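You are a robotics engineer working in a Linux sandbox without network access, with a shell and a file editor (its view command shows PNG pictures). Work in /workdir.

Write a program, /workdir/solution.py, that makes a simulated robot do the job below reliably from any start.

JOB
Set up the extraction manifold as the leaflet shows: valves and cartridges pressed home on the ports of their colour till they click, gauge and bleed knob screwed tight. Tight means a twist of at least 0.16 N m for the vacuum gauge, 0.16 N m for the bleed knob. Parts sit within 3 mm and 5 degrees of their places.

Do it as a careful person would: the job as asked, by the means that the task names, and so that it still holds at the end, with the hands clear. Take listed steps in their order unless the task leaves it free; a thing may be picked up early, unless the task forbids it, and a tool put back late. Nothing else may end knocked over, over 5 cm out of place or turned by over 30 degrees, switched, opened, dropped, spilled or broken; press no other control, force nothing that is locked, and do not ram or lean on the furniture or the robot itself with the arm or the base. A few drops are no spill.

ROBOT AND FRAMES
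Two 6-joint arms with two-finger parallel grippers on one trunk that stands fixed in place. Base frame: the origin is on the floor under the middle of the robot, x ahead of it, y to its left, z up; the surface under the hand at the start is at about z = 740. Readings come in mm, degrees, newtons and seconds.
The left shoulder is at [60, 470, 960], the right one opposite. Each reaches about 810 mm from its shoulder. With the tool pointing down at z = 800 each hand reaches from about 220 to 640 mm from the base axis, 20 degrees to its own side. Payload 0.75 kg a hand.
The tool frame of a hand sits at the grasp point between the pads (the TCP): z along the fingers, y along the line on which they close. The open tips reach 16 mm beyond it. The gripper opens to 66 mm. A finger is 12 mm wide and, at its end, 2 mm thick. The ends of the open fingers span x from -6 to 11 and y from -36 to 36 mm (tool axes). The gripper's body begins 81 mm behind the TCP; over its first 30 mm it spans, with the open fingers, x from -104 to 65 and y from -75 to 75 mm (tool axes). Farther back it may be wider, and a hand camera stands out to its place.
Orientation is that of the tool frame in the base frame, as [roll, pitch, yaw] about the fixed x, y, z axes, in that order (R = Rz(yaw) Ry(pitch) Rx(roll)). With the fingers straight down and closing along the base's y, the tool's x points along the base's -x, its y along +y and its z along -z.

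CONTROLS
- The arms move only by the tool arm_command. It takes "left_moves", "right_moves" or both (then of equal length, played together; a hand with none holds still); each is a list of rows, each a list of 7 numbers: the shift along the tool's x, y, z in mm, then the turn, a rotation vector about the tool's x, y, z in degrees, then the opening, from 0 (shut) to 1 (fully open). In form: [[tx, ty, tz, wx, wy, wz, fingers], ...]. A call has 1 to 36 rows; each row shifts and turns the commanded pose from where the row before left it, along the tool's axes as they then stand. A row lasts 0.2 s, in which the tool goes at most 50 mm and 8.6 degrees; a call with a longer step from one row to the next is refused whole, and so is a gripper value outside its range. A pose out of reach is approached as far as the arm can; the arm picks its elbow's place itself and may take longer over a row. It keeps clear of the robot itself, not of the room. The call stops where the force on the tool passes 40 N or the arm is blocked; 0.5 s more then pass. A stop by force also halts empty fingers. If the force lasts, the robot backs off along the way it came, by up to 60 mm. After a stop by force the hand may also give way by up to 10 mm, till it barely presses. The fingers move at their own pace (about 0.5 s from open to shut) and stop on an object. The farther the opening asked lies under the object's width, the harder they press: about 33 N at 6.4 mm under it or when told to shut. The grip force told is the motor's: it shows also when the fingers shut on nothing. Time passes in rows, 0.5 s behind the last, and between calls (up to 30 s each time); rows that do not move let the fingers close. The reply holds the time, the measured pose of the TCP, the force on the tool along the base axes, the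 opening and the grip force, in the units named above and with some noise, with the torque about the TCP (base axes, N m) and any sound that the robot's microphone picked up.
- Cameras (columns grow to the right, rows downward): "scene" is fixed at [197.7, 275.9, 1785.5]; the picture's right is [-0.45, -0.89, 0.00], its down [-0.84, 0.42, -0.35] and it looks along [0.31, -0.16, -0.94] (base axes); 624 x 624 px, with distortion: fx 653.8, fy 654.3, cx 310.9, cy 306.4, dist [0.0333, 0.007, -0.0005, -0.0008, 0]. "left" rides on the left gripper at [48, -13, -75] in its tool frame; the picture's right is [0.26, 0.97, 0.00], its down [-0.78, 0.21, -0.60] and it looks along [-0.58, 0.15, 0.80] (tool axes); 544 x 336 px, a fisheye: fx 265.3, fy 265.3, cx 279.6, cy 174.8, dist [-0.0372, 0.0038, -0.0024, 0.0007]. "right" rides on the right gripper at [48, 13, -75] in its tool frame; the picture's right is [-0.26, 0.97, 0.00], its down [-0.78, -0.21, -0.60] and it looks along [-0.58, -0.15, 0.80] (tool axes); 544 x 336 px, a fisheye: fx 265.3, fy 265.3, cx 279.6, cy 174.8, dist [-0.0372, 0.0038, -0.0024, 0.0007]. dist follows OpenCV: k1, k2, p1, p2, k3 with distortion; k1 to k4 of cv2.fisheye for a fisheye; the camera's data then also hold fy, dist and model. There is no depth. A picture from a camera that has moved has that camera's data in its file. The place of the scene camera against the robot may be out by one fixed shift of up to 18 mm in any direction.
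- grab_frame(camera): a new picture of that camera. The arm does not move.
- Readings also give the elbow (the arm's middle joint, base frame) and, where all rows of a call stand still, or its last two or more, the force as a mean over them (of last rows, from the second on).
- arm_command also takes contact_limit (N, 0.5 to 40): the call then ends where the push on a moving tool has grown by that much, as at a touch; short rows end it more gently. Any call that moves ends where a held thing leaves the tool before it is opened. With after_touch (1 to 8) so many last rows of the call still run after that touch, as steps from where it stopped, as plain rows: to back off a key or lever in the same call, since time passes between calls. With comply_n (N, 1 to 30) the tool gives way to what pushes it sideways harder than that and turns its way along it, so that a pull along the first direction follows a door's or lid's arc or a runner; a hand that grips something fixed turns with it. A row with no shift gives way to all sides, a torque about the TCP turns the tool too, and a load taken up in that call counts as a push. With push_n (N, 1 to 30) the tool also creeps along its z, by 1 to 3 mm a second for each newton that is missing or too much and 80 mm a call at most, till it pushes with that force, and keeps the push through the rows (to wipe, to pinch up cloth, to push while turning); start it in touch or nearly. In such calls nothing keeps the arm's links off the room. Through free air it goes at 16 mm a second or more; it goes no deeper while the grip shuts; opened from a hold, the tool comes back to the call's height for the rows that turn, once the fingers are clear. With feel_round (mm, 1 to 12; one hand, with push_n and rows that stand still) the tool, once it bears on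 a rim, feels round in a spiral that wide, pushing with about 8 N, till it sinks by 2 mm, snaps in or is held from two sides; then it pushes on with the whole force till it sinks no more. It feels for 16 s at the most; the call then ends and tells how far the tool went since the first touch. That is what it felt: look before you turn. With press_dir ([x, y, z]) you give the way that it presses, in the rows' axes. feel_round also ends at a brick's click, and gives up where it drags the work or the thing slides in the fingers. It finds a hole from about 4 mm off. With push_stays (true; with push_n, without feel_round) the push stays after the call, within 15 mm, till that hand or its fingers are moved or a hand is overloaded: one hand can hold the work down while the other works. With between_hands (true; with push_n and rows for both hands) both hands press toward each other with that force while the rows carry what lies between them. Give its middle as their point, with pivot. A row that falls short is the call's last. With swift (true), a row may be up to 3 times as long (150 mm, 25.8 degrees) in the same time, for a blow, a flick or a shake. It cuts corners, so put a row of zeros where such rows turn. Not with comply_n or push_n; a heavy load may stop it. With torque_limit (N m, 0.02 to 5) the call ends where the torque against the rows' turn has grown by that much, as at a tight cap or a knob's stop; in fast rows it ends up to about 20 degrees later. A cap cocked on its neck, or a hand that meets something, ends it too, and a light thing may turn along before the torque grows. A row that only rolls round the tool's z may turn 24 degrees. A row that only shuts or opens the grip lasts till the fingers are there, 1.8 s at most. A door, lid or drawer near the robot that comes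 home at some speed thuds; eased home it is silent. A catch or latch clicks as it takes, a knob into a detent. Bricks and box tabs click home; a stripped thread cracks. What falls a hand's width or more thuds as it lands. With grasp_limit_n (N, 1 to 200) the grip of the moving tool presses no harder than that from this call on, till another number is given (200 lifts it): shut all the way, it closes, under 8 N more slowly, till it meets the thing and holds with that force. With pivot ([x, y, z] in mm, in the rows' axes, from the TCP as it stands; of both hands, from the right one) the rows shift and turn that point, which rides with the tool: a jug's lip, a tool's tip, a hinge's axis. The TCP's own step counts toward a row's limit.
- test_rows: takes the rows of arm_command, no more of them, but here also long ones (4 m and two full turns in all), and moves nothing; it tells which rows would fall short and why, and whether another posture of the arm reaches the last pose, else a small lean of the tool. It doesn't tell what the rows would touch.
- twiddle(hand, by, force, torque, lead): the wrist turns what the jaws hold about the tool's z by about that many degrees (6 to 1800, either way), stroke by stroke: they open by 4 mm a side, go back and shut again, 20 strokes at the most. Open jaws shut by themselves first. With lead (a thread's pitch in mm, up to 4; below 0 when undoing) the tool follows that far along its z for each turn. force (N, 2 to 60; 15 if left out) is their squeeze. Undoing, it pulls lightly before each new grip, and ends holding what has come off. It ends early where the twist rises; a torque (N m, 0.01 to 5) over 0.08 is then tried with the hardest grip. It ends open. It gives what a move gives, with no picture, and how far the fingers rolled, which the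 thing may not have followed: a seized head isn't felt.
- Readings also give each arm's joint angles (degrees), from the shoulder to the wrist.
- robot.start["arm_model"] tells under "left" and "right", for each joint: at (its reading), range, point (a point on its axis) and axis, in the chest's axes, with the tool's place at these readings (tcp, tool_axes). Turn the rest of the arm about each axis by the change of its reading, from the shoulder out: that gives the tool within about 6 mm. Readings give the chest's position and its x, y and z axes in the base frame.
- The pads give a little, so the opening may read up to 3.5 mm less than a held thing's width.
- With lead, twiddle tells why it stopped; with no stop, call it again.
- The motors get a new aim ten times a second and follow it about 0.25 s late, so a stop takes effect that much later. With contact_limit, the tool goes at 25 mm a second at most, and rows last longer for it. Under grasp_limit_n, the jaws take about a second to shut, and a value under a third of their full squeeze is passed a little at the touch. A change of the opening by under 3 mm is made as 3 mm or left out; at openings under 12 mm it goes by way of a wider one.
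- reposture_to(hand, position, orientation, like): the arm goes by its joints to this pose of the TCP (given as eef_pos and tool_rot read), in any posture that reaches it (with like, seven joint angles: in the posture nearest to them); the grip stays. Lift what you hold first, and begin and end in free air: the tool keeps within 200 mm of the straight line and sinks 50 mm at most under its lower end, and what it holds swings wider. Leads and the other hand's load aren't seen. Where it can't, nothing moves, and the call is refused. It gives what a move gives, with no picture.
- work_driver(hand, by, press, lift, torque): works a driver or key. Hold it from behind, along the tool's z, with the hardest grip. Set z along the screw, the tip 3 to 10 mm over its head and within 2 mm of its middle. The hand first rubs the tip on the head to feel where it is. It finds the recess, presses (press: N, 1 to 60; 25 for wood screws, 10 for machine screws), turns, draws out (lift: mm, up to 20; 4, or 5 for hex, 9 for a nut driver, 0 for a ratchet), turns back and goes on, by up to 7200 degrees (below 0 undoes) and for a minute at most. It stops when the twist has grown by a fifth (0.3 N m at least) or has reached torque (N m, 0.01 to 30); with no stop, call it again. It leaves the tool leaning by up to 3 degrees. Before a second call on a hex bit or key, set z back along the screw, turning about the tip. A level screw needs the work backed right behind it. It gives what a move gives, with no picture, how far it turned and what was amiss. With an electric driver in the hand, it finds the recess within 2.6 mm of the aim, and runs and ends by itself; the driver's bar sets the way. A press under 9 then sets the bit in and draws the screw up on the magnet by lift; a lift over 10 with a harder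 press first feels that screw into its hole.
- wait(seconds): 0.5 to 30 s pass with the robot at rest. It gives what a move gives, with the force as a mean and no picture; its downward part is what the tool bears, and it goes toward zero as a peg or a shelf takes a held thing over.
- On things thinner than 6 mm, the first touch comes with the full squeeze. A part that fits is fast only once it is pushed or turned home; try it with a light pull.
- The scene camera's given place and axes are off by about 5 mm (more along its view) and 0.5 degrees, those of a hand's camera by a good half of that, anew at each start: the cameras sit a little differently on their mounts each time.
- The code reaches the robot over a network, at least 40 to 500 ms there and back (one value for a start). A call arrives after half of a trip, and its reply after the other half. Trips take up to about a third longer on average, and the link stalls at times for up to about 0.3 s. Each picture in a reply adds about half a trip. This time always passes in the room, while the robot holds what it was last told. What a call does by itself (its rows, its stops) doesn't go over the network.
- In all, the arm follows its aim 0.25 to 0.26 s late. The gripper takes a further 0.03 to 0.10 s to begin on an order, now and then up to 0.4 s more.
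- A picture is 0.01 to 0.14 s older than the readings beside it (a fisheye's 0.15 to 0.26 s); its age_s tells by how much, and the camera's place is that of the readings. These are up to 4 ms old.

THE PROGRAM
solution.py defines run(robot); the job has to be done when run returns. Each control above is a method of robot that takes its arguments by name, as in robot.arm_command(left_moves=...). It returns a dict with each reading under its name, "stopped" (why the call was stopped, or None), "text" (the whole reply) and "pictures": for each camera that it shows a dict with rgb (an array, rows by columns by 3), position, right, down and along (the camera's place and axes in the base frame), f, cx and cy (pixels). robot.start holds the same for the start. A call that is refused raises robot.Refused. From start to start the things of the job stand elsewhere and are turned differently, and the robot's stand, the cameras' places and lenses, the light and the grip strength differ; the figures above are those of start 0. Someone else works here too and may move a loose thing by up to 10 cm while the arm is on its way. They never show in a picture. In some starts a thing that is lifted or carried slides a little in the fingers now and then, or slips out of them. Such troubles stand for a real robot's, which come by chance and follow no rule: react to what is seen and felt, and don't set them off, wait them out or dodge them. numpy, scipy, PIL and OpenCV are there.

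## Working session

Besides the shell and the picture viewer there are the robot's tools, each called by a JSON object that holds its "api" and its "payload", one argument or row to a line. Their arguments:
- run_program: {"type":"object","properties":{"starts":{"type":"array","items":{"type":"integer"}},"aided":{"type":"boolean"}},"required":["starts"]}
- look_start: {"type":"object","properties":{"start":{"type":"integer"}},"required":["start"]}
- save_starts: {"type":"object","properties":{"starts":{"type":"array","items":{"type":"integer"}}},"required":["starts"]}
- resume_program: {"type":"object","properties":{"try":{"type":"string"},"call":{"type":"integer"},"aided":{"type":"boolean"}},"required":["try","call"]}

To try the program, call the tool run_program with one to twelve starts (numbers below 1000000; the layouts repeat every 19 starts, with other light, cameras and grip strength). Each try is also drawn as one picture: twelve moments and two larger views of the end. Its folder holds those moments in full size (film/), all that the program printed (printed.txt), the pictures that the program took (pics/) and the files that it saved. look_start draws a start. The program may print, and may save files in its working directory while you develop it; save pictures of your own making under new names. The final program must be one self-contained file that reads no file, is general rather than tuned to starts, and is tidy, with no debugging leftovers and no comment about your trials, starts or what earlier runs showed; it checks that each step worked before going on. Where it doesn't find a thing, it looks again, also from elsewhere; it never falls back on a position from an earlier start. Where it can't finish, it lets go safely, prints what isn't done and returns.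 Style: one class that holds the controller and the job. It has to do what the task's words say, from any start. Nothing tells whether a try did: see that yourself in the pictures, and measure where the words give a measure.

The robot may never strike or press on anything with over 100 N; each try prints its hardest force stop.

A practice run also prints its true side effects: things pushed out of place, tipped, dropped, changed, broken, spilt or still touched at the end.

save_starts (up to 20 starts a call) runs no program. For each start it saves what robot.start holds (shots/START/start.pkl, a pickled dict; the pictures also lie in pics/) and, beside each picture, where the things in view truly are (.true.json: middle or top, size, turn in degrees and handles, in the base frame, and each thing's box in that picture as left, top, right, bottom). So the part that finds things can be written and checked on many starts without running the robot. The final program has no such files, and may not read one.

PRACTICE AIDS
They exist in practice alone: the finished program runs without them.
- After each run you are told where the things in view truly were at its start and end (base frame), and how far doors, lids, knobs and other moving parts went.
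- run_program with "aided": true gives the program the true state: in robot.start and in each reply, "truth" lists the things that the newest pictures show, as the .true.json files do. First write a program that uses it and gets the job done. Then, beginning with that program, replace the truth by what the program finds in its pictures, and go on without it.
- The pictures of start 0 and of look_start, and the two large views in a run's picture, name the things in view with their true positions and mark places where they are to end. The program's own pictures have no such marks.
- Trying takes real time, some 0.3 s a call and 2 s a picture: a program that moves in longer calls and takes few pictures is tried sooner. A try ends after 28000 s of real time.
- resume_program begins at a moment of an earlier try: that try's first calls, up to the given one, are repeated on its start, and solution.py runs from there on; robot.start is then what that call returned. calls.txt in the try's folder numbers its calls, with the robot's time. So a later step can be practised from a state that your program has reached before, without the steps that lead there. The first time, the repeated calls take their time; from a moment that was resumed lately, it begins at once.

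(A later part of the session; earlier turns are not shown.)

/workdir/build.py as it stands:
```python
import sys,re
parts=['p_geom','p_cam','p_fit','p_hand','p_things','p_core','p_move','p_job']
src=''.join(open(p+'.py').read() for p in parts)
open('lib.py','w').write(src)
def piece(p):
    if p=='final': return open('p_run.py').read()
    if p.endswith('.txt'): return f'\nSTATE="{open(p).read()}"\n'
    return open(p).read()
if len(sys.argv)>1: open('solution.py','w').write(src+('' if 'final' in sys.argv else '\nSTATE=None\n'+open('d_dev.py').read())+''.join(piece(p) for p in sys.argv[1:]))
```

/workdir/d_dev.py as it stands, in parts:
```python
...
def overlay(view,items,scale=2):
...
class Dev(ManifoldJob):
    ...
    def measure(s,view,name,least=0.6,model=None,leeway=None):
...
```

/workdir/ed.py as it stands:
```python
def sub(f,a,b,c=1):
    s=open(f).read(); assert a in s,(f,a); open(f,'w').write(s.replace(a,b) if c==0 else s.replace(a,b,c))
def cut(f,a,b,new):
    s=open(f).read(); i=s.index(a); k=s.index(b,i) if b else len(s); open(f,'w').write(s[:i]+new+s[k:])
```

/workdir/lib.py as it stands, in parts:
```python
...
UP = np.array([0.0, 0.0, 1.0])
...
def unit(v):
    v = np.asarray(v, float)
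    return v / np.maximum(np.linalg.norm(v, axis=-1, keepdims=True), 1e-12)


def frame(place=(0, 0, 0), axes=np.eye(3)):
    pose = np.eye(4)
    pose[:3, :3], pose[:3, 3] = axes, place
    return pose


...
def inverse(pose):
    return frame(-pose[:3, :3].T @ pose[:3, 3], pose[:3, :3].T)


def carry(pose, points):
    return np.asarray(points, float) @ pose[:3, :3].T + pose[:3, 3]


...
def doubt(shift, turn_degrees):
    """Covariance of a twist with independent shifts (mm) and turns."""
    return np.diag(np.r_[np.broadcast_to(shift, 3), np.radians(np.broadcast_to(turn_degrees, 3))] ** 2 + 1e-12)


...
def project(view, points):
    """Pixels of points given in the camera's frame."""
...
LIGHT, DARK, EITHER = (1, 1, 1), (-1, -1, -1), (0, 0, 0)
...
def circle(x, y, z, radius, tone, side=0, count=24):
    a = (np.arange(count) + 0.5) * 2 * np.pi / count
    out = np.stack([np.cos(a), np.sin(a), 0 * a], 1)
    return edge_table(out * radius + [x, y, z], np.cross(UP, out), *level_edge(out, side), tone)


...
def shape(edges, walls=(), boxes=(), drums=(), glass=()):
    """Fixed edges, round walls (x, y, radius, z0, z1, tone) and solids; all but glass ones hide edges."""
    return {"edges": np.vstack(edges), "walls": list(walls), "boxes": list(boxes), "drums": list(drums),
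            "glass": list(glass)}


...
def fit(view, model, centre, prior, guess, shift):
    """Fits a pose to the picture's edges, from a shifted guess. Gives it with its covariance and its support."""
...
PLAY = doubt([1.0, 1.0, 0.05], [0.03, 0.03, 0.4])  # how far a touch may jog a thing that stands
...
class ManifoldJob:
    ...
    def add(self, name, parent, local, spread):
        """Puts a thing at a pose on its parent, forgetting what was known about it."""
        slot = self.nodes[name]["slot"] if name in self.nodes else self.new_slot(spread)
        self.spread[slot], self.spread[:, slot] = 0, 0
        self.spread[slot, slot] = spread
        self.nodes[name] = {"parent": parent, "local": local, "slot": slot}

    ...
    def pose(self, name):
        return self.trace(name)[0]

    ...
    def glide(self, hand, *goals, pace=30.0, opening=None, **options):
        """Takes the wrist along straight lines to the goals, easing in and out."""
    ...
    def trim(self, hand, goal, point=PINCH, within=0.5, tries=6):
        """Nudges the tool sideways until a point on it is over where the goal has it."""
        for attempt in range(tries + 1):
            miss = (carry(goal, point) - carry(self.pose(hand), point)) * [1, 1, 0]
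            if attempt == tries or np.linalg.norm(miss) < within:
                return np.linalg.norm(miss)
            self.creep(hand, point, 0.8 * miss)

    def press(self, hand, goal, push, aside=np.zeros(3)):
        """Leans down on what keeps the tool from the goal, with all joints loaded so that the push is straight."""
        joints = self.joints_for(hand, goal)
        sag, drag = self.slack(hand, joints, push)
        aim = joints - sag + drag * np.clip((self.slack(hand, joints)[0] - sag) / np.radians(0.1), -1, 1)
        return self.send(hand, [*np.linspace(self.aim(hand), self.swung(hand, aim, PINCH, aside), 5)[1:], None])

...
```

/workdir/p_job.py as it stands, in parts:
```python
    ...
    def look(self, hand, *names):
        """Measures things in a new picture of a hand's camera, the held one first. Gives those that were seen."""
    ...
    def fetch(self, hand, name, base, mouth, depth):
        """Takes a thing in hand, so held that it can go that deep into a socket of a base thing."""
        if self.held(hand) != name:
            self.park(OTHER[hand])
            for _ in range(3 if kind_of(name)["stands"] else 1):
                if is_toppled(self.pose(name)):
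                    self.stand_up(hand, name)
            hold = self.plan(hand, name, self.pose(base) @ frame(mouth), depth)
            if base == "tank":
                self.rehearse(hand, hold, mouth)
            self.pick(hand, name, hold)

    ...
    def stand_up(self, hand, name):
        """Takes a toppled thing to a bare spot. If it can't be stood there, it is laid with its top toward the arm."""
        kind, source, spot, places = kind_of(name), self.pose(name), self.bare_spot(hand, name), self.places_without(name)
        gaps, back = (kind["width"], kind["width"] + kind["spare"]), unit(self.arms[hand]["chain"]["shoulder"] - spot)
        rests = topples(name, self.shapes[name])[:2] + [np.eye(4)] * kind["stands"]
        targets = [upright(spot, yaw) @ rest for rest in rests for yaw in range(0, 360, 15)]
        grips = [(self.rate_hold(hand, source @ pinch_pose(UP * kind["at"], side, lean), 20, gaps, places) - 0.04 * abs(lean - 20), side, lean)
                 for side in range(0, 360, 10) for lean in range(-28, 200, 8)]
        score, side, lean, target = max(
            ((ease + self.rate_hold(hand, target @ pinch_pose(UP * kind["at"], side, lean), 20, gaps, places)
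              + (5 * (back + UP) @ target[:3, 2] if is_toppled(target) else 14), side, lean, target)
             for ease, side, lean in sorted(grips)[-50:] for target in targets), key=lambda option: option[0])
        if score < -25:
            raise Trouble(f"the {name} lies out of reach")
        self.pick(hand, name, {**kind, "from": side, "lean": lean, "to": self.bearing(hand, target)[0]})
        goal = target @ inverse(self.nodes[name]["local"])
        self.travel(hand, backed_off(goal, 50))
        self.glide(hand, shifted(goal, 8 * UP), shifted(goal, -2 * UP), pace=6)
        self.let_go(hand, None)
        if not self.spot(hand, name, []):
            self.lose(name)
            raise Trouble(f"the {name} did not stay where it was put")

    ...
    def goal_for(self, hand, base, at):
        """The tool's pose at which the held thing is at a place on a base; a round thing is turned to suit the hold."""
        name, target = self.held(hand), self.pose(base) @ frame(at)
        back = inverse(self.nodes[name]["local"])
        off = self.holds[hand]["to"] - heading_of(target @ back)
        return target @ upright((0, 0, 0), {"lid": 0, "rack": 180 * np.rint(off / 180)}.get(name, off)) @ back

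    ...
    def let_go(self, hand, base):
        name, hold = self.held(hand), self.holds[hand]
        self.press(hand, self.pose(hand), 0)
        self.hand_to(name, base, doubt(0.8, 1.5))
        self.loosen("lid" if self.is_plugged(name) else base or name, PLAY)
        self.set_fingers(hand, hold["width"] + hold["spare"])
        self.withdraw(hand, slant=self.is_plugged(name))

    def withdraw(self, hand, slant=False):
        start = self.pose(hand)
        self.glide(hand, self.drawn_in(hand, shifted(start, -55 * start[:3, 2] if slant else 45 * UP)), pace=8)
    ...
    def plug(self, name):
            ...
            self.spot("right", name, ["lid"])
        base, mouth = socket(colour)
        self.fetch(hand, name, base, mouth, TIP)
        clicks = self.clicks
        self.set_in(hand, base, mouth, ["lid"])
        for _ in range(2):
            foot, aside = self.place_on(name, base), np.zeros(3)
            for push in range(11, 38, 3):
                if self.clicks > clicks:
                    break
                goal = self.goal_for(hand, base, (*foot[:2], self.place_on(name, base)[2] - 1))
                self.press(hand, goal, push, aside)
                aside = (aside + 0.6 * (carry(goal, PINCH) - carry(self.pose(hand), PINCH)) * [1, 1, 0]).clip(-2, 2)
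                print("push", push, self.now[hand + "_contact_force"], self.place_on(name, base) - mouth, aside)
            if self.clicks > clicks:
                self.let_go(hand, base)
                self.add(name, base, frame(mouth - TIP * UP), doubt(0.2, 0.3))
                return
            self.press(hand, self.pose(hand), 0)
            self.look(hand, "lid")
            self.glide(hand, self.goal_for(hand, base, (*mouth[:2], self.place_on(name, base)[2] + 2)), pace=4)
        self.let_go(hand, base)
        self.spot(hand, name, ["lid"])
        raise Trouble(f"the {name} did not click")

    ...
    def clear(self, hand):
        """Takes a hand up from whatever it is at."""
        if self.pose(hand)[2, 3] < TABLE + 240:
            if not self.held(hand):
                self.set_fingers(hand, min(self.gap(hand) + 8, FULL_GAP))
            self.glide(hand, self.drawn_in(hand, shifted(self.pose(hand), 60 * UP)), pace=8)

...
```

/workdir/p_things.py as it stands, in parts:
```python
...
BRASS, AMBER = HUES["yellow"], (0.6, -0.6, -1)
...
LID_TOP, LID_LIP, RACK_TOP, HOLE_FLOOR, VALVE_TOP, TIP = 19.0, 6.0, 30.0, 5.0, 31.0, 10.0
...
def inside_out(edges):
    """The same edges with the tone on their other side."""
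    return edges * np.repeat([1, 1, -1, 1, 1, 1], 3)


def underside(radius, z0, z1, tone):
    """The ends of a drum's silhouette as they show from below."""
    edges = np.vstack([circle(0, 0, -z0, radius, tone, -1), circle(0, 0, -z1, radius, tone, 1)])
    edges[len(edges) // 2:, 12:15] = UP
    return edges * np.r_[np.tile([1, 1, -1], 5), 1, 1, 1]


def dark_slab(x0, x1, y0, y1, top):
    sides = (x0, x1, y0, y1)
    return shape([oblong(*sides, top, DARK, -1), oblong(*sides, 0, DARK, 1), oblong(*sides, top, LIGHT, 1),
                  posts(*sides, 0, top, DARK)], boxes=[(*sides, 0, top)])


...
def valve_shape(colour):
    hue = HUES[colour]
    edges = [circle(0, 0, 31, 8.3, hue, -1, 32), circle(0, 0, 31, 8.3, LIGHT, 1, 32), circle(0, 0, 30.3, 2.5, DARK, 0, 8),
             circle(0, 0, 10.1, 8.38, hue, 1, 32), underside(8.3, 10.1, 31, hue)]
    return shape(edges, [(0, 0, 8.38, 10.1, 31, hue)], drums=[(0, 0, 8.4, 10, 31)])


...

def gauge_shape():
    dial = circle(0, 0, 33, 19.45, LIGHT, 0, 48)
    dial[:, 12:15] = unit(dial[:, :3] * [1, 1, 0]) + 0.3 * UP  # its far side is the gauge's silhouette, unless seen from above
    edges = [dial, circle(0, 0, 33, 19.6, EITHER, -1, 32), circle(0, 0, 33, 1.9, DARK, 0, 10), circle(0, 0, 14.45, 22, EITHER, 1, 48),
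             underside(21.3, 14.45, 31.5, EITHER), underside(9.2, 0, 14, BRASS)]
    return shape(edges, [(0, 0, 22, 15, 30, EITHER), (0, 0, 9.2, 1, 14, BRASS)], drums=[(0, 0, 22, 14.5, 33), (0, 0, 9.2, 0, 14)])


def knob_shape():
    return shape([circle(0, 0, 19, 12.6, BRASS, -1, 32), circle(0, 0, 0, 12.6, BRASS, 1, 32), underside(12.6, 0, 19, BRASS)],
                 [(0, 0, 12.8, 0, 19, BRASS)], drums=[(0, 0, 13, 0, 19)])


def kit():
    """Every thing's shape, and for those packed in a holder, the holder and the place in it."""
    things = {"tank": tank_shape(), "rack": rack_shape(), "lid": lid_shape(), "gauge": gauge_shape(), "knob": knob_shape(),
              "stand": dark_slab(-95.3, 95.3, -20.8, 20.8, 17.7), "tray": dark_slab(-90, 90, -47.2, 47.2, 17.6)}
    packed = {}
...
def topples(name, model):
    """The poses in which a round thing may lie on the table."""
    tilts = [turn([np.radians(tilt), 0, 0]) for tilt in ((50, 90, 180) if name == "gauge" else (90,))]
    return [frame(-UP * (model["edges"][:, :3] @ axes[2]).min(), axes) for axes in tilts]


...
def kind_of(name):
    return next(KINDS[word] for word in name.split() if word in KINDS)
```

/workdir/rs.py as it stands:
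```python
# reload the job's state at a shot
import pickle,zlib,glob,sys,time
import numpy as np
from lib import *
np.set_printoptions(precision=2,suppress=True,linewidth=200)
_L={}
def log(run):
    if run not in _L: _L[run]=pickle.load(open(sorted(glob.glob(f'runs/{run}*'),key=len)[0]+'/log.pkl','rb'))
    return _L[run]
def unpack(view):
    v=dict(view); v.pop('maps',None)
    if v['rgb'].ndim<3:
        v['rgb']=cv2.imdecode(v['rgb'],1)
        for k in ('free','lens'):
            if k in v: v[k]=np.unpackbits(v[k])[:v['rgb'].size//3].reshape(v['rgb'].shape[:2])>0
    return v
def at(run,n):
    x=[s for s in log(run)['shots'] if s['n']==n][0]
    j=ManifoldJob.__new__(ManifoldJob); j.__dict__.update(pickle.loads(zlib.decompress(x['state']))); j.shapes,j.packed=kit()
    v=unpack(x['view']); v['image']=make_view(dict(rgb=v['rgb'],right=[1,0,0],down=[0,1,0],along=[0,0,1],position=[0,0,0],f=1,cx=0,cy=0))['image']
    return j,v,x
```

```bash
cd /workdir && sed -i '/view.pop("maps", None)/d' p_hand.py && cat > t77.py <<'E'
from rs import *
exec(open('d_dev.py').read().split('class Spy')[0])
out=[]
for n in (358,361,363):
    j,v,x=at('042_start105',n); ok=j.measure(v,'gauge',0.4,leeway=2*PLAY); v['pose']=j.pose(v['camera']); p=j.pose('gauge')
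    f=fit(v,gauge_shape(),p,doubt([3,3,1],1.0),p,np.zeros(2)); print(f['share'],f['count'])
    c=project(v,carry(inverse(v['pose'])@p,(0,0,15))).astype(int); im=overlay(v,[(gauge_shape(),f['pose'])],5)
    out.append(im[(c[1]-45)*5:(c[1]+45)*5,(c[0]-45)*5:(c[0]+45)*5])
cv2.imwrite('v/a.png',np.hstack(out)[...,::-1])
E
python3 t77.py
```

```text
0.625 55
0.6219512195121951 51
0.5949367088607594 47
```

View /workdir/v/a.png

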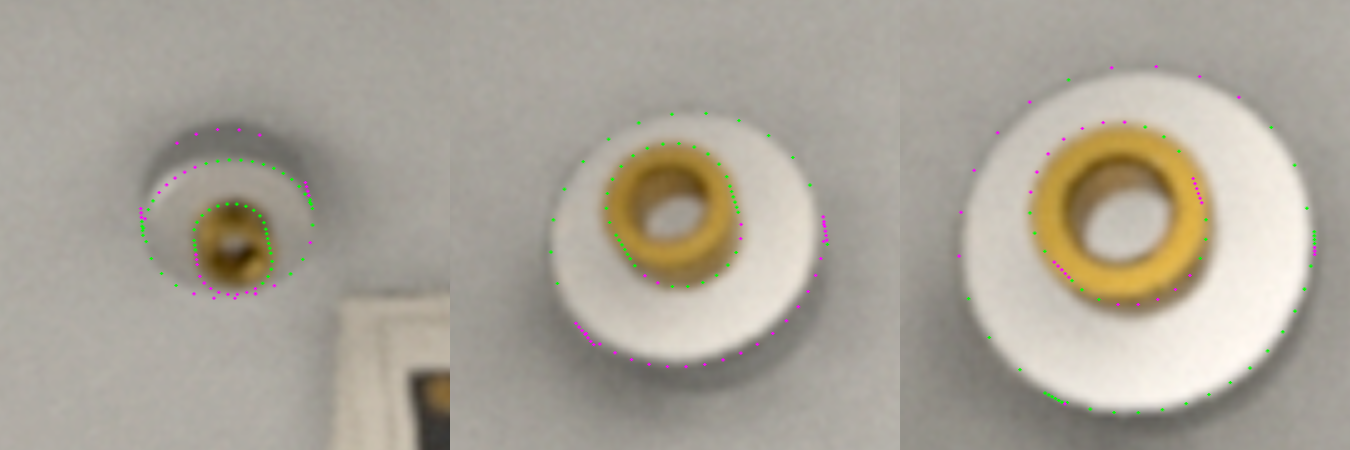

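```bash
cd /workdir && cat > t78.py <<'E'
from rs import *
cases=pickle.load(open('gcases.pkl','rb')); C=[c for c in cases if c[2]!=180]
for n in (358,361,363,371):
    j,v,x=at('042_start105',n); j.measure(v,'gauge',0.4,leeway=2*PLAY); v['pose']=j.pose(v['camera']); C.append(('',n,180,v,j.pose('gauge')))
def flipped(e): return e*np.r_[np.tile([1,1,-1],5),1,1,1]
def model(rf,zf,rs_,rb):
    dial = circle(0, 0, 33, 19.45, LIGHT, 0, 48)
    dial[:, 12:15] = unit(dial[:, :3] * [1, 1, 0]) + 0.3 * UP
    skirt=circle(0, 0, 14.45, 22, EITHER, 1, 48); skirt[:,12:15]+=UP
    e=[dial, circle(0, 0, 33, 19.6, EITHER, -1, 32), circle(0, 0, 33, 1.9, DARK, 0, 10), skirt,
       underside(21.8,14.45,31.5,EITHER)[24:],flipped(circle(0,0,-zf,rf,EITHER,0,32)), underside(rs_, 0, 14, BRASS)]
    if rb: e.append(flipped(inside_out(circle(0,0,0,rb,LIGHT,0,12))))
    return shape(e,[(0, 0, 22, 15, 30, EITHER), (0, 0, rs_, 1, 14, BRASS)], drums=[(0, 0, 22, 14.5, 33),(0,0,rs_,0.3,14)])
def sc(m,tilts=(180,)):
    return [np.mean([fit(v,m,p,doubt([3,3,1],1.0),p,np.zeros(2))['share'] for _,_,t,v,p in C if t==tt]) for tt in tilts]
R=[(sc(model(rf,zf,rs_,rb))[0],rf,zf,rs_,rb) for rf in (20,20.5,21,21.5) for zf in (13,14,14.4) for rs_ in (9,9.4,9.8) for rb in (0,5.6)]
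for r in sorted(R)[-6:]: print(r)
print(sc(model(*max(R)[1:]),(0,50,180)),sc(gauge_shape(),(0,50,180)))
E
python3 t78.py
```

```text
(np.float64(0.7624026726933026), 20.5, 14.4, 9.4, 0)
(np.float64(0.7645509002451498), 20.5, 13, 9, 0)
(np.float64(0.7671733508427057), 21, 14.4, 9, 0)
(np.float64(0.7672682915494977), 20.5, 14, 9, 0)
(np.float64(0.7678082360406611), 20.5, 14, 9.4, 0)
(np.float64(0.7728558112060917), 20.5, 14.4, 9, 0)
[np.float64(0.9030837103560289), np.float64(0.8891411995542351), np.float64(0.7728558112060917)] [np.float64(0.9030837103560289), np.float64(0.8905699591679634), np.float64(0.6377975634885875)]
```

```bash
cd /workdir && python3 - <<'E'
from ed import *
cut('p_things.py','def underside(','def dark_slab','''def under(z, radius, tone, side=0):
    """A circle as it shows from below."""
    edges = circle(0, 0, -z, radius, tone, side)
    edges[:, 12:15] = UP if side > 0 else edges[:, 12:15]
    return edges * np.r_[np.tile([1, 1, -1], 5), 1, 1, 1]


''')
sub('p_things.py','underside(8.3, 10.1, 31, hue)]','under(10.1, 8.3, hue, -1), under(31, 8.3, hue, 1)]')
cut('p_things.py','def gauge_shape','def kit','''def gauge_shape():
    dial, skirt = circle(0, 0, 33, 19.45, LIGHT, 0, 48), circle(0, 0, 14.45, 22, EITHER, 1, 48)
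    dial[:, 12:15] = unit(dial[:, :3] * [1, 1, 0]) + 0.3 * UP  # its far side is the silhouette, unless seen from above
    skirt[:, 12:15] += UP  # from below, a chamfer shows in its place
    edges = [dial, skirt, circle(0, 0, 33, 19.6, EITHER, -1, 32), circle(0, 0, 33, 1.9, DARK, 0, 10),
             under(14.2, 20.6, EITHER), under(31.5, 21.8, EITHER, 1), under(0, 9.3, BRASS, -1), under(14, 9.3, BRASS, 1)]
    walls = [(0, 0, 22, 15, 30, EITHER), (0, 0, 9.3, 1, 14, BRASS)]
    return shape(edges, walls, drums=[(0, 0, 22, 14.5, 33), (0, 0, 9.3, 0.3, 14)])


def knob_shape():
    edges = [circle(0, 0, 19, 12.6, BRASS, -1, 32), circle(0, 0, 0, 12.6, BRASS, 1, 32),
             under(0, 12.6, BRASS, -1), under(19, 12.6, BRASS, 1)]
    return shape(edges, [(0, 0, 12.8, 0, 19, BRASS)], drums=[(0, 0, 13, 0, 19)])


''')
sub('p_job.py','rests = topples(name, self.shapes[name])[:2] + [np.eye(4)] * kind["stands"]','rests = topples(name, self.shapes[name]) + [np.eye(4)] * kind["stands"]')
sub('p_job.py','for _ in range(3 if kind_of(name)["stands"] else 1):','for _ in range(4 if kind_of(name)["stands"] else 1):')
E
python3 build.py; cat > t79.py <<'E'
# end state from the last truth: offsets of valves and cartridges from their ports
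from rs import *
import rs
for d in sorted(glob.glob(f'runs/{sys.argv[1]}_*'),key=lambda d:int(d.split('start')[1])):
    run=d.split('/')[1]
    try: T=log(run)['calls'][-1][3]['truth']
    except Exception: continue
    rs._L.clear()
    lid=[t for t in T if t['name']=='manifold lid']; C=sorted([t for t in T if t['name'] in('flow valve','extraction cartridge')],key=lambda t:(t['name'],-t['centre'][1]))
    if not lid or lid[0]['centre'][2]<850: continue
    c=np.array(lid[0]['centre']); P=[75,35,-35,-75]
    print(run[4:],'lid',lid[0]['yaw'],lid[0]['tilt'],' '.join(f"({t['centre'][0]-c[0]:.0f},{t['centre'][1]-c[1]-min(P,key=lambda p:abs(t['centre'][1]-c[1]-p)):.0f},{t['centre'][2]-c[2]:.0f};{t['tilt']})" for t in C))
print(T[0])
E
python3 t79.py 042; python3 t79.py 038
```

```text
start14 lid -90.0 0 (0,0,49;0) (0,0,49;0) (1,0,48;0) (1,0,48;0) (0,0,4;0) (0,0,4;0) (1,0,4;0) (1,0,4;0)
start16 lid -90.0 0 (0,0,49;0) (0,0,49;0) (0,0,49;0) (0,0,48;0) (0,0,4;0) (0,0,4;0) (0,0,5;0) (0,0,4;0)
start17 lid -90.0 0 (0,0,49;0) (0,0,49;0) (0,0,49;0) (-1,0,48;0) (0,0,4;0) (0,0,4;0) (0,0,4;0) (0,0,4;0)
start100 lid -90.0 0 (0,0,49;0) (0,0,49;0) (0,0,49;0) (0,1,48;0) (0,0,4;0) (0,0,4;0) (0,0,4;0) (0,0,4;0)
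start102 lid -90.0 0 (0,0,49;0) (0,0,49;0) (0,0,48;0) (0,0,49;1) (0,0,5;0) (0,0,4;0) (0,0,4;0) (0,0,4;0)
start103 lid -90.0 0 (0,0,49;0) (0,0,49;0) (0,0,48;0) (-1,-2,49;2) (0,0,4;0) (0,0,4;0) (0,0,4;0) (0,0,4;0)
start104 lid -90.0 0 (0,0,49;0) (0,0,49;0) (0,0,48;0) (-3,-2,49;4) (0,0,4;0) (0,0,4;0) (0,0,4;0) (-1,0,5;1)
start106 lid -90.0 0 (0,0,49;0) (0,0,49;0) (0,0,49;0) (-1,-1,49;1) (0,0,4;0) (0,0,4;0) (0,0,4;0) (-1,0,5;1)
{'name': 'vial rack', 'centre': [535.0, 70.0, 792.0], 'size': [196.0, 76.0, 82.0], 'yaw': -90.0, 'tilt': 0, 'foot_top_z': [751.0, 833.0]}
start13 lid -90.0 0 (0,1,49;0) (0,0,49;0) (0,0,48;0) (0,1,48;0) (0,0,5;0) (0,0,4;0) (0,0,4;0) (0,1,4;0)
start14 lid -90.0 0 (0,0,49;0) (0,0,50;0) (0,0,48;0) (0,0,48;0) (0,0,5;0) (0,0,5;0) (0,0,4;0) (0,0,4;0)
start15 lid -90.0 0 (0,1,49;0) (0,1,49;0) (0,1,48;0) (-1,1,49;0) (1,0,5;0) (0,0,5;0) (0,0,4;0) (-1,0,5;1)
start16 lid -94.0 0 (6,-1,49;0) (2,-1,49;0) (-3,0,49;0) (-6,0,48;1) (6,-1,4;0) (3,-1,4;0) (-3,0,4;0) (-6,0,4;0)
start18 lid -90.0 0 (-1,0,49;0) (-1,0,49;0) (0,0,49;0) (0,-1,49;0) (-1,0,5;0) (-1,0,4;0) (0,0,5;0) (0,0,5;1)
start31 lid -90.0 0 (0,0,48;0) (0,0,49;0) (-201,-30,-109;88) (-122,-138,-72;0) (0,0,4;0) (0,0,4;0) (0,0,5;0) (0,0,5;1)
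start39 lid -90.0 0 (0,0,49;0) (0,0,49;0) (0,0,49;0) (1,0,49;1) (0,0,5;0) (0,0,5;0) (1,0,4;0) (1,0,5;1)
start48 lid -90.0 0 (0,0,49;0) (0,0,49;0) (0,0,49;0) (0,0,49;0) (0,0,4;0) (0,0,4;0) (0,0,5;0) (-1,0,4;0)
{'name': 'vial rack', 'centre': [534.0, 69.0, 792.0], 'size': [196.0, 76.0, 82.0], 'yaw': -90.0, 'tilt': 0, 'foot_top_z': [751.0, 833.0]}
```

```bash
cd /workdir && cat > t80.py <<'E'
from rs import *
run,a,b=sys.argv[1],int(sys.argv[2]),int(sys.argv[3]); y=float(sys.argv[4]); hand=sys.argv[5]; last=None
for n,k,kw,r in log(run)['calls']:
    if a<=n<=b:
        T=[(t['name'][:4],*np.int32(t['centre']).tolist(),t['tilt']) for t in r.get('truth',[]) if t['name'] in('flow valve','extraction cartridge') and abs(t['centre'][1]-y)<12 and t['centre'][2]>850]
        if k=='grab_frame': print(n,'  pic',T)
        else: print(n,r['time'],r[hand+'_eef_pos'],r[hand+'_tool_rot'],r[hand+'_contact_force'],r[hand+'_finger_gap'],'SNAP' if 'snap' in r['text'] else '',r['stopped'] or '',T)
E
python3 t80.py 042_start104 858 878 -5 right; python3 t80.py 042_start104 820 832 35 right;  python3 t80.py 042_start104 612 624 -5 right
```

```text
858 2412.5 [533.8, -8.2, 923.8] [176.8, 37.0, -139.0] [0.1, 0.6, 2.2] 14.9   [('flow', 535, -5, 863, 0), ('extr', 536, -6, 916, 1)]
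859 2414.3 [533.1, -7.5, 923.6] [176.6, 37.1, -138.6] [-10.3, -9.7, -0.9] 14.9   [('flow', 535, -6, 863, 2), ('extr', 535, -6, 916, 1)]
860 2416.1 [534.0, -6.7, 923.3] [176.3, 37.3, -139.1] [2.1, 1.8, 4.9] 14.9   [('flow', 535, -5, 863, 1), ('extr', 536, -5, 916, 1)]
861 2418.4 [533.9, -6.9, 921.7] [176.2, 37.3, -139.2] [4.6, 4.8, 8.8] 14.9   [('flow', 535, -5, 863, 1), ('extr', 536, -5, 914, 1)]
862 2420.6 [533.7, -7.3, 920.5] [176.3, 37.2, -139.2] [-3.8, -4.0, 7.1] 14.9   [('flow', 535, -5, 863, 1), ('extr', 535, -5, 913, 1)]
863 2422.9 [533.8, -7.1, 919.6] [176.4, 37.5, -139.2] [0.5, -0.8, 11.7] 14.9   [('flow', 535, -5, 863, 0), ('extr', 536, -5, 912, 0)]
864   pic [('flow', 535, -5, 863, 0), ('extr', 536, -5, 912, 0)]
865 2426.4 [533.0, -7.6, 918.9] [177.4, 39.1, -138.6] [6.0, 6.5, 19.1] 14.9   [('flow', 535, -5, 862, 0), ('extr', 534, -6, 912, 1)]
866 2428.7 [532.9, -7.7, 918.6] [177.4, 39.2, -138.6] [3.2, 4.2, 19.5] 14.9   [('flow', 535, -5, 862, 0), ('extr', 534, -6, 911, 1)]
867 2431.0 [532.8, -7.9, 918.3] [177.4, 39.3, -138.6] [-0.4, 0.1, 19.9] 14.9   [('flow', 535, -5, 862, 0), ('extr', 534, -6, 911, 2)]
868 2433.3 [532.8, -7.8, 918.0] [177.5, 39.3, -138.6] [8.9, 8.0, 25.7] 14.9   [('flow', 535, -5, 862, 0), ('extr', 534, -6, 911, 2)]
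869 2435.5 [532.7, -7.9, 917.7] [177.3, 39.2, -138.7] [2.6, 2.8, 24.8] 14.9   [('flow', 535, -5, 862, 0), ('extr', 534, -6, 910, 2)]
870 2437.7 [532.6, -7.8, 917.4] [177.5, 39.2, -138.5] [7.8, 7.7, 29.2] 14.9   [('flow', 535, -5, 862, 0), ('extr', 534, -6, 910, 2)]
871 2439.9 [531.0, -9.1, 913.3] [177.7, 38.6, -138.4] [-2.7, -3.9, 27.8] 14.9 SNAP  [('flow', 535, -6, 862, 2), ('extr', 532, -8, 907, 5)]
872 2442.2 [530.8, -9.0, 913.9] [178.0, 38.6, -138.2] [2.5, 2.5, 2.0] 14.9   [('flow', 535, -6, 862, 2), ('extr', 532, -7, 907, 5)]
873 2443.8 [530.7, -8.6, 914.0] [177.8, 38.7, -138.3] [2.4, 3.8, 0.8] 31.7   [('flow', 535, -5, 863, 1), ('extr', 533, -7, 907, 4)]
874 2447.8 [504.3, -33.5, 951.3] [178.0, 38.0, -138.2] [-1.7, -1.0, -3.0] 31.7   [('flow', 535, -5, 863, 1), ('extr', 533, -7, 907, 4)]
875 2450.8 [491.9, -41.2, 1011.7] [177.9, 38.5, -137.6] [-1.8, -0.2, -2.6] 65.8   [('flow', 535, -5, 863, 1), ('extr', 533, -7, 907, 4)]
876 2457.6 [293.8, -468.8, 1026.0] [176.7, 1.1, 177.9] [0.1, -0.7, 0.2] 65.8   [('flow', 535, -5, 863, 1), ('extr', 533, -7, 907, 4)]
877 2462.3 [132.8, -662.8, 1019.8] [176.2, -0.6, 107.8] [-1.1, 2.8, -2.8] 65.8   [('flow', 535, -5, 863, 1), ('extr', 533, -7, 907, 4)]
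878   pic [('flow', 535, -5, 863, 1), ('extr', 533, -7, 907, 4)]
820 2322.3 [533.4, 29.6, 919.9] [174.6, 50.4, -141.3] [-3.5, -4.4, 10.4] 14.6   [('flow', 536, 35, 863, 1), ('extr', 536, 35, 913, 1)]
821   pic [('flow', 536, 35, 863, 1), ('extr', 536, 35, 913, 1)]
822 2325.9 [533.3, 29.8, 919.0] [174.8, 50.4, -141.1] [3.2, 5.1, 15.4] 14.6   [('flow', 536, 35, 863, 0), ('extr', 536, 35, 912, 1)]
823 2328.1 [533.3, 29.6, 918.5] [174.5, 50.4, -141.2] [-5.1, -4.1, 15.6] 14.6   [('flow', 536, 35, 862, 0), ('extr', 536, 34, 911, 1)]
824 2330.4 [533.2, 29.7, 918.3] [174.6, 50.3, -141.1] [-0.7, -0.2, 18.1] 14.6   [('flow', 536, 35, 862, 0), ('extr', 536, 34, 911, 1)]
825 2332.6 [533.4, 29.6, 917.9] [174.4, 50.3, -141.1] [4.4, 6.2, 22.5] 14.6   [('flow', 536, 35, 862, 0), ('extr', 536, 34, 911, 1)]
826 2334.9 [533.2, 29.4, 917.3] [174.6, 50.3, -141.0] [1.0, 2.2, 23.7] 14.6   [('flow', 536, 35, 862, 0), ('extr', 535, 34, 910, 1)]
827 2337.1 [532.7, 28.8, 913.0] [174.7, 49.9, -141.2] [5.7, 7.3, 27.7] 14.6 SNAP  [('flow', 535, 34, 862, 1), ('extr', 535, 34, 906, 1)]
828 2339.4 [532.8, 29.0, 913.9] [174.8, 50.0, -140.9] [4.5, 5.3, 1.4] 14.6   [('flow', 535, 34, 862, 1), ('extr', 535, 34, 906, 1)]
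829 2340.9 [533.4, 28.3, 913.8] [174.7, 50.0, -141.4] [5.0, 5.1, 0.5] 31.7   [('flow', 535, 35, 862, 0), ('extr', 535, 34, 906, 0)]
830 2344.9 [505.0, -2.4, 945.6] [174.8, 49.6, -141.4] [0.6, 0.7, -2.9] 31.7   [('flow', 535, 35, 862, 0), ('extr', 535, 34, 906, 0)]
831 2348.2 [479.0, -23.8, 1011.7] [174.7, 50.0, -141.1] [5.9, 6.9, 2.0] 65.8   [('flow', 535, 35, 862, 0), ('extr', 535, 34, 906, 0)]
832 2356.1 [401.8, -312.9, 920.9] [178.3, 37.9, -124.8] [-0.6, -0.6, -1.1] 65.8   [('flow', 535, 35, 862, 0), ('extr', 535, 34, 906, 0)]
612   pic [('flow', 536, -4, 876, 1)]
613 1769.8 [532.8, -6.1, 896.5] [177.0, 37.0, -138.6] [0.4, 1.2, 2.6] 15.8   [('flow', 535, -4, 874, 1)]
614 1771.6 [531.9, -6.6, 893.5] [177.1, 36.6, -138.7] [-8.6, -9.0, 1.1] 15.8   [('flow', 534, -5, 871, 1)]
615 1773.5 [532.4, -6.2, 892.7] [177.0, 36.7, -138.6] [0.1, -0.6, 3.8] 15.8   [('flow', 534, -4, 870, 1)]
616 1775.3 [532.7, -5.8, 891.8] [177.1, 36.7, -139.0] [-13.0, -11.8, 3.0] 15.8   [('flow', 534, -4, 869, 1)]
617   pic [('flow', 535, -4, 869, 1)]
618 1778.8 [532.9, -5.9, 886.9] [177.0, 37.0, -139.1] [9.3, 8.8, 12.7] 15.8   [('flow', 535, -4, 864, 1)]
619 1781.0 [532.6, -6.1, 885.0] [176.9, 36.8, -139.2] [-0.2, 1.0, 17.3] 15.8 SNAP  [('flow', 534, -4, 863, 1)]
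620 1783.4 [532.6, -6.3, 885.4] [177.1, 36.8, -139.1] [-0.6, -0.4, -1.9] 15.8   [('flow', 534, -5, 863, 1)]
621 1784.8 [532.2, -6.5, 885.9] [176.9, 36.7, -139.1] [-8.1, -6.8, -2.0] 32.9   [('flow', 534, -5, 863, 1)]
622 1788.8 [509.5, -28.5, 926.9] [177.0, 36.5, -139.0] [8.5, 8.8, 0.2] 32.9   [('flow', 534, -5, 863, 1)]
623 1791.8 [497.6, -39.4, 981.7] [176.8, 36.2, -139.1] [-0.1, 0.5, -2.0] 66.0   [('flow', 534, -5, 863, 1)]
624 1799.6 [410.3, -353.4, 919.9] [177.7, 37.8, -130.1] [-0.4, -0.9, -0.7] 66.0   [('flow', 534, -5, 863, 1)]
```

```bash
cd /workdir && cat > t81.py <<'E'
from rs import *
import rs
for d in sorted(sum((glob.glob(f'runs/{b}_*') for b in sys.argv[1:]),[])):
    run=d.split('/')[1]
    try: C=log(run)['calls']
    except Exception: continue
    rs._L.clear(); out=[]
    for i,(n,k,kw,r) in enumerate(C):
        if k!='grab_frame' and 'heard: snap' in r['text']:
            hand='left' if 'left_moves' in kw else 'right'; p=np.array(r[hand+'_eef_pos'])
            kind='flow valve' if p[2]<900 else 'extraction cartridge'
            def tl(r):
                T=[t for t in r.get('truth',[]) if t['name']==kind and t['centre'][2]>850]
                t=min(T,key=lambda t:np.linalg.norm(np.array(t['centre'])-p)) if T else None
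                return t['tilt'] if t and np.linalg.norm(np.array(t['centre'])-p)<35 else '-'
            prev=[c for c in C[:i] if c[1]!='grab_frame'][-1][3]
            dp=p-prev[hand+'_eef_pos']
            out.append(f"{kind[0]}{p[1]:.0f}:{tl(prev)}{tl(r)}{tl(C[i+2][3])}{tl(C[-1][3])}({dp[0]:.1f},{dp[1]:.1f},{dp[2]:.0f})")
    print(run,' '.join(o for o in out if o[0]=='e'),'|',' '.join(o.split('(')[0] for o in out if o[0]=='f'))
E
python3 t81.py 038 042
```

```text
038_start13 e111:1110(-0.3,0.1,-4) e156:1210(-0.3,0.2,-2) e31:0000(0.0,-0.1,-2) e-8:0000(-0.2,-0.3,-4) | f110:2220 f144:1100 f32:2220 f-8:2110
038_start14 e121:3660(-0.7,0.8,-4) e160:2110(-0.6,0.3,-4) e23:1100(-0.4,0.0,-4) e-16:1100(0.0,-0.1,-3) | f119:3550 f157:1110 f23:2210 f-17:2110
038_start15 e109:4430(-0.1,0.3,-2) e136:2220(-1.6,0.2,-3) e25:0000(-0.2,-0.1,-4) e-12:0000(-0.1,-0.5,-4) | f106:1010 f138:2220 f26:2220 f-15:2321
038_start16 e98:1110(-0.3,0.1,-3) e138:1100(-0.2,0.0,-4) e30:1110(-0.1,0.0,-4) e-10:1111(-0.4,0.0,-2) | f98:0000 f135:0000 f31:2220 f-9:3330
038_start17  | 
038_start18 e101:4430(-0.5,0.0,-2) e147:2220(-0.8,-0.1,-3) e22:1210(-0.7,-0.8,-4) e-16:0000(-0.4,-0.3,-4) | f100:2220 f141:2330 f24:3220 f-16:1111
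038_start31 e103:2210(0.6,0.0,-2) e142:1100(-0.3,0.2,-4) | f103:0000 f143:2330 f31:1110 f-6:3221
038_start39 e109:3430(-0.7,0.4,-2) e149:4430(-0.4,0.3,-3) e25:0210(-0.9,-0.8,-4) e-12:1111(-0.1,-0.3,-3) | f104:0000 f145:2220 f26:2220 f-13:1101
038_start40  | 
038_start48 e106:1110(0.1,0.4,-2) e144:1210(-0.2,-0.1,-2) e46:0110(0.0,0.0,-4) e6:0000(-0.8,-0.3,-4) | f109:3550 f145:2210 f47:3330 f4:2220
042_start100 e118:1110(0.1,0.4,-3) e158:2210(0.0,0.2,-2) e26:1110(-0.1,0.0,-4) e-10:1100(0.4,0.2,-2) | f119:1000 f157:0000 f26:1110 f-13:1110
042_start102 e113:3320(-0.5,0.5,-3) e152:3220(0.1,0.2,-2) e27:0100(-0.3,-0.1,-4) e-12:1111(-0.8,-0.2,-3) | f112:1000 f152:0000 f30:2220 f-10:1110
042_start103 e98:1320(-0.4,0.5,-3) e136:1000(0.2,0.0,-4) e38:0000(-0.1,-0.2,-3) e-2:3322(0.3,0.0,-2) | f97:1110 f135:0000 f40:3220 f-3:3440
042_start104 e117:1110(0.1,0.1,-4) e157:1110(0.0,0.5,-3) e29:1100(-0.5,-0.6,-4) e-9:2544(-1.6,-1.3,-4) | f115:1110 f154:1000 f33:1110 f-6:1111
042_start105  | 
042_start106 e114:2110(0.0,0.3,-4) e151:1110(-0.2,0.4,-4) e32:0100(-0.5,-0.4,-4) e-9:1311(-0.9,-1.4,-4) | f117:1110 f155:0000 f35:2220 f-4:2221
042_start14 e117:2210(0.0,0.2,-2) e158:1110(-0.8,0.3,-4) e22:0000(-0.1,-0.5,-4) e-15:1100(-0.1,-0.1,-3) | f121:1100 f156:2110 f22:2220 f-17:0000
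042_start16 e100:1210(-1.0,1.0,-3) e141:1100(-0.6,-0.1,-4) e30:1210(-0.4,-0.3,-4) e-9:0100(-0.3,-0.2,-4) | f100:0100 f138:1110 f33:2210 f-7:0000
042_start17 e118:1100(-0.1,0.4,-4) e157:1110(-0.8,0.7,-2) e26:1100(0.2,0.0,-2) e-12:1100(-0.3,-0.2,-4) | f115:1000 f158:1100 f28:2220 f-12:1000
```

```bash
cd /workdir && cat > t82.py <<'E'
from rs import *
import rs
for run,kind,y,k0 in (('038_start14','extraction cartridge',105,4),('038_start15','extraction cartridge',105,4),('038_start39','extraction cartridge',145,5),('038_start39','extraction cartridge',105,4),('038_start48','flow valve',105,0),('038_start14','flow valve',105,0),('042_start103','flow valve',-5,3),('042_start103','extraction cartridge',-5,7)):
    C=log(run)['calls']; rs._L.clear(); S=[i for i,c in enumerate(C) if c[1]!='grab_frame' and 'heard: snap' in c[3]['text']]
    out=[]; last=None; t0=C[S[k0]][3]['time']
    for i in range(S[k0],len(C)):
        r=C[i][3]
        if 'time' not in r or C[i][1]=='grab_frame': continue
        T=[t for t in r.get('truth',[]) if t['name']==kind and t['centre'][2]>850 and abs(t['centre'][1]-y)<12]
        if T and (T[0]['tilt']!=last): last=T[0]['tilt']; out.append(f"{i-S[k0]}@{r['time']-t0:.0f}s:{last}")
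    print(run,kind[:4],y,' '.join(out[:14]),'| snaps',[i-S[k0] for i in S[k0:]])
E
python3 t82.py
```

```text
038_start14 extr 105 0@0s:6 1@2s:7 2@4s:6 25@71s:5 29@77s:4 35@88s:3 58@157s:2 71@182s:1 115@288s:0 | snaps [0, 80, 123, 163]
038_start15 extr 105 0@0s:4 2@3s:3 24@66s:2 53@141s:1 77@184s:0 | snaps [0, 78, 118, 158]
038_start39 extr 145 0@0s:4 2@3s:3 27@70s:2 33@79s:1 75@167s:0 | snaps [0, 43, 77]
038_start39 extr 105 0@0s:4 2@4s:3 24@66s:2 28@72s:1 63@168s:0 | snaps [0, 82, 125, 159]
038_start48 flow 105 0@0s:5 33@77s:4 56@144s:3 65@169s:2 77@188s:1 149@343s:0 235@534s:1 236@535s:2 237@537s:1 238@538s:2 239@540s:3 240@542s:4 242@546s:3 244@549s:2 | snaps [0, 83, 125, 162, 248, 336, 374, 413]
038_start14 flow 105 0@0s:5 32@81s:4 53@145s:3 62@171s:2 73@190s:1 120@300s:0 232@569s:3 233@570s:2 237@578s:5 242@586s:4 245@592s:5 247@595s:4 248@597s:3 255@610s:8 | snaps [0, 80, 125, 161, 265, 345, 388, 428]
042_start103 flow -5 0@0s:4 23@52s:3 25@54s:1 27@57s:2 52@125s:3 55@136s:2 68@158s:1 112@256s:0 113@257s:1 114@259s:3 115@261s:2 119@268s:1 156@357s:0 237@528s:2 | snaps [0, 77, 159, 203, 246]
042_start103 extr -5 0@0s:3 2@3s:2 | snaps [0]
```

```bash
cd /workdir && python3 - <<'E'
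from ed import *
cut('p_job.py','''            if self.clicks > clicks:
                self.let_go(hand, base)''','''            self.glide(hand, self.goal_for(hand, base, (*mouth[:2]''','''            self.press(hand, self.pose(hand), 0)
            self.look(hand, "lid")
            if self.clicks > clicks:
                self.trim(hand, self.goal_for(hand, base, mouth - TIP * UP), within=0.8, tries=3)  # the click may leave it leaning
                self.let_go(hand, base)
                self.add(name, base, frame(mouth - TIP * UP), doubt(0.2, 0.3))
                return
''')
E
python3 build.py; cat t69.py | head -30; python3 t69.py 042 2>&1 | cut -c1-220 | tail -30; for s in 14 16 17 100 102 103 104 105 106; do echo $s $(grep -E "^(knob|gauge) firm" runs/042_start$s/printed.txt | sed -E 's/true.*tilt/tilt/; s/e(st)?-t.*//'); done
```

```text
# in-hand changes between successive looks while carried freely
import rs,sys,glob,numpy as np,pickle,zlib
from lib import *
np.set_printoptions(precision=1,suppress=True,linewidth=200)
for d in sorted(glob.glob('runs/0*_start*')):
    run=d.split('/')[1]
    if run[:3] not in sys.argv[1:]: continue
    try: L=rs.log(run)
    except Exception: continue
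    last={}; out=[]
    for x in L['shots']:
        hand=x['view']['camera'].split()[0]
        if hand=='scene': continue
        st=pickle.loads(zlib.decompress(x['state'])); held=[n for n,v in st['nodes'].items() if v['parent']==hand and 'camera' not in n]
        it=[i for i in x['items'] if held and i[0]==held[0] and i[3]]
        if not held: last.pop(hand,None)
        if not it: continue
        p=st['nodes'][hand+' camera']['local']@it[0][2]
        if hand in last and last[hand][0]==held[0]:
            k=last[hand][2]+1; q=last[hand][1]; a=carry(p@inverse(q),PINCH)-PINCH; ang=np.degrees(np.arccos(min(p[:3,2]@q[:3,2],1)))
            if k in(2,3) and (np.linalg.norm(a)>1.0 or ang>2.5): out.append(f"{x['n']}:{held[0]} t={st['now']['time']:.0f} k{k} {a} {ang:.0f}")
        else: k=0
        last[hand]=(held[0],p,k)
    print(run,' | '.join(out)); rs._L.clear()
042_start100 382:lid t=1071 k2 [4.7 0.  5.1] 1 | 711:yellow cartridge t=1825 k2 [ 1.4 -0.1  1.5] 1 | 787:red cartridge t=2011 k2 [ 1.  -0.1  0.8] 2
042_start102 
042_start103 606:blue valve t=1504 k2 [-0.1  0.   0.3] 3
042_start104 
042_start105 
042_start106 376:lid t=1074 k2 [2.2 0.  2.9] 2 | 416:yellow valve t=1165 k3 [0.3 0.  1. ] 0 | 600:blue valve t=1590 k2 [ 1.4 -0.   1.7] 2
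042_start14 71:vial 1 t=163 k2 [ 1.6 -0.   1.6] 1 | 106:vial 2 t=247 k2 [ 1.1 -0.   1.3] 1 | 856:blue cartridge t=2400 k2 [1.8 0.1 2.2] 1
042_start16 481:red valve t=1313 k2 [-0.1 -0.   0.3] 3
042_start17 77:vial 1 t=154 k3 [0.2 0.  0.5] 3 | 149:vial 3 t=297 k2 [ 1.  -0.   1.5] 1
14 knob firm [0.23, 0.24, 0.22] tilt 0 z [790.0, 809.0] gauge firm [0.2, 0.49, 0.51] tilt 0 z [790.0, 823.0]
16 knob firm [0.28, 0.26, 0.22] tilt 0 z [790.0, 809.0] gauge firm [0.01, -0.04, -0.01, 0.0, 0.26, 0.3] tilt 0 z [790.0, 823.0]
17 knob firm [0.2, 0.2, 0.18] tilt 0 z [790.0, 809.0] gauge firm [0.02, 0.19, 0.41] tilt 0 z [790.0, 823.0]
100 knob firm [0.16, 0.12, 0.12, 0.12, 0.16, 0.18] tilt 0 z [790.0, 809.0] gauge firm [0.07, 0.01, 0.06, 0.11, 0.45, 0.55] tilt 0 z [790.0, 823.0]
102 knob firm [0.2, 0.2, 0.2] tilt 0 z [790.0, 809.0] gauge firm [0.02, 0.02, -0.04, 0.04, 0.02, -0.01, 0.38, 0.49] tilt 0 z [790.0, 823.0]
103 knob firm [0.41, 0.43, 0.47] tilt 0 z [790.0, 809.0] gauge firm [-0.02, 0.01, 0.0, 0.03, 0.3, 0.32] tilt 0 z [790.0, 823.0]
104 knob firm [0.32, 0.26, 0.32] tilt 0 z [790.0, 809.0] gauge firm [0.02, 0.03, 0.03, 0.16, 0.47, 0.52] tilt 0 z [790.0, 823.0]
105 knob firm [0.24, 0.26, 0.28] tilt 0 z [790.0, 809.0]
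106 knob firm [0.24, 0.31, 0.3] tilt 0 z [790.0, 809.0] gauge firm [0.03, 0.06, -0.0, 0.06, 0.64, 0.55] tilt 0 z [790.0, 823.0]
```

```bash
cd /workdir && cat > t83.py <<'E'
from rs import *
import rs
for d in sorted(sum((glob.glob(f'runs/{b}_*') for b in sys.argv[2:]),[])):
    run=d.split('/')[1]
    try: C=log(run)['calls']
    except Exception: continue
    rs._L.clear(); out=[]; what=sys.argv[1]
    for n,k,kw,r in C:
        if k=='arm_command' and 'right_moves' in kw and 'grasp_limit_n' in kw and len(kw['right_moves'])>5 and (r['right_finger_gap']<30)==(what=='knob'):
            T=[t for t in r.get('truth',[]) if what in t['name']]
            out.append((r['right_grasp_force'],r['right_wrist_torque'][2],T[0]['yaw'] if T else np.nan,*r['right_contact_force'],r['right_finger_gap']))
    if not out: continue
    o=np.array(out); k=np.argmax(o[:,0]>18) 
    print(run[4:],'F',o[k-1,0],o[-1,0],'gap',o[-1,-1],'base',np.percentile(o[:10,1],[20,50,80]),'last',o[k-4:k,1],'firm',o[k:,1],'yaw',o[k-2:,2].astype(int))
E
python3 t83.py knob 042 038
```

```text
start13 F 10.2 33.1 gap 25.2 base [0.07 0.09 0.1 ] last [0.12 0.13 0.15 0.15] firm [0.58 0.46 0.45] yaw [-86 -87 -98 -98 -98]
start14 F 10.2 33.0 gap 25.0 base [0.11 0.12 0.13] last [0.14 0.12 0.13 0.19] firm [0.24 0.18 0.3  0.35] yaw [  5 -74 -91 -91 -91 -91]
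start15 F 11.1 33.0 gap 25.2 base [0.05 0.07 0.08] last [0.07 0.05 0.08 0.1 ] firm [0.45 0.48 0.48] yaw [ 32 -41 -55 -55 -55]
start16 F 9.9 32.8 gap 25.1 base [0.06 0.07 0.09] last [0.08 0.12 0.17 0.17] firm [0.27 0.25 0.23] yaw [-69 -72 -84 -84 -84]
start18 F 10.7 32.9 gap 25.0 base [0.07 0.07 0.08] last [0.1  0.04 0.07 0.18] firm [0.22 0.3  0.34] yaw [ 10 -52 -68 -67 -67]
start31 F 9.7 33.2 gap 25.1 base [0.06 0.07 0.07] last [0.18 0.15 0.19 0.19] firm [0.21 0.23 0.23 0.21 0.26 0.19 0.24] yaw [-118 -119 -131 -131 -131 -131 -130 -130 -130]
start39 F 10.0 33.3 gap 24.8 base [0.06 0.06 0.07] last [0.03 0.08 0.07 0.08] firm [0.06 0.3  0.25] yaw [  31  -58 -100 -140 -152]
start48 F 10.8 33.0 gap 25.0 base [0.06 0.08 0.1 ] last [0.08 0.06 0.09 0.15] firm [0.52 0.51 0.51] yaw [ -14  -85 -102 -103 -103]
start100 F 11.1 33.2 gap 24.8 base [0.05 0.06 0.08] last [0.08 0.02 0.12 0.16] firm [0.22 0.18 0.18 0.18 0.22 0.24] yaw [ -13  -95 -110 -110 -110 -110 -110 -110]
start102 F 9.7 32.8 gap 24.9 base [0.07 0.09 0.1 ] last [0.19 0.18 0.25 0.2 ] firm [0.29 0.29 0.29] yaw [-78 -78 -89 -89 -89]
start103 F 10.7 33.5 gap 25.1 base [0.04 0.06 0.07] last [0.05 0.03 0.03 0.1 ] firm [0.47 0.49 0.53] yaw [ 32 -39 -54 -54 -54]
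start104 F 10.1 32.4 gap 25.0 base [0.04 0.06 0.07] last [0.07 0.11 0.05 0.09] firm [0.38 0.32 0.37] yaw [ -36 -105 -117 -117 -117]
start105 F 10.5 33.1 gap 25.0 base [0.09 0.1  0.1 ] last [0.19 0.17 0.22 0.2 ] firm [0.34 0.36 0.38] yaw [-103 -103 -115 -115 -115]
start106 F 10.0 33.0 gap 25.3 base [0.1  0.11 0.12] last [0.27 0.19 0.17 0.23] firm [0.35 0.42 0.41] yaw [-127 -127 -139 -139 -139]
start14 F 9.9 32.8 gap 25.3 base [0.09 0.11 0.13] last [0.1  0.28 0.27 0.28] firm [0.34 0.35 0.33] yaw [-77 -77 -89 -89 -89]
start16 F 10.3 33.1 gap 25.0 base [0.04 0.07 0.08] last [0.04 0.06 0.07 0.2 ] firm [0.35 0.33 0.29] yaw [ 31 -51 -68 -68 -68]
start17 F 9.8 32.6 gap 25.2 base [0.06 0.08 0.1 ] last [0.21 0.16 0.17 0.2 ] firm [0.27 0.28 0.25] yaw [ -97  -97 -113 -113 -113]
```

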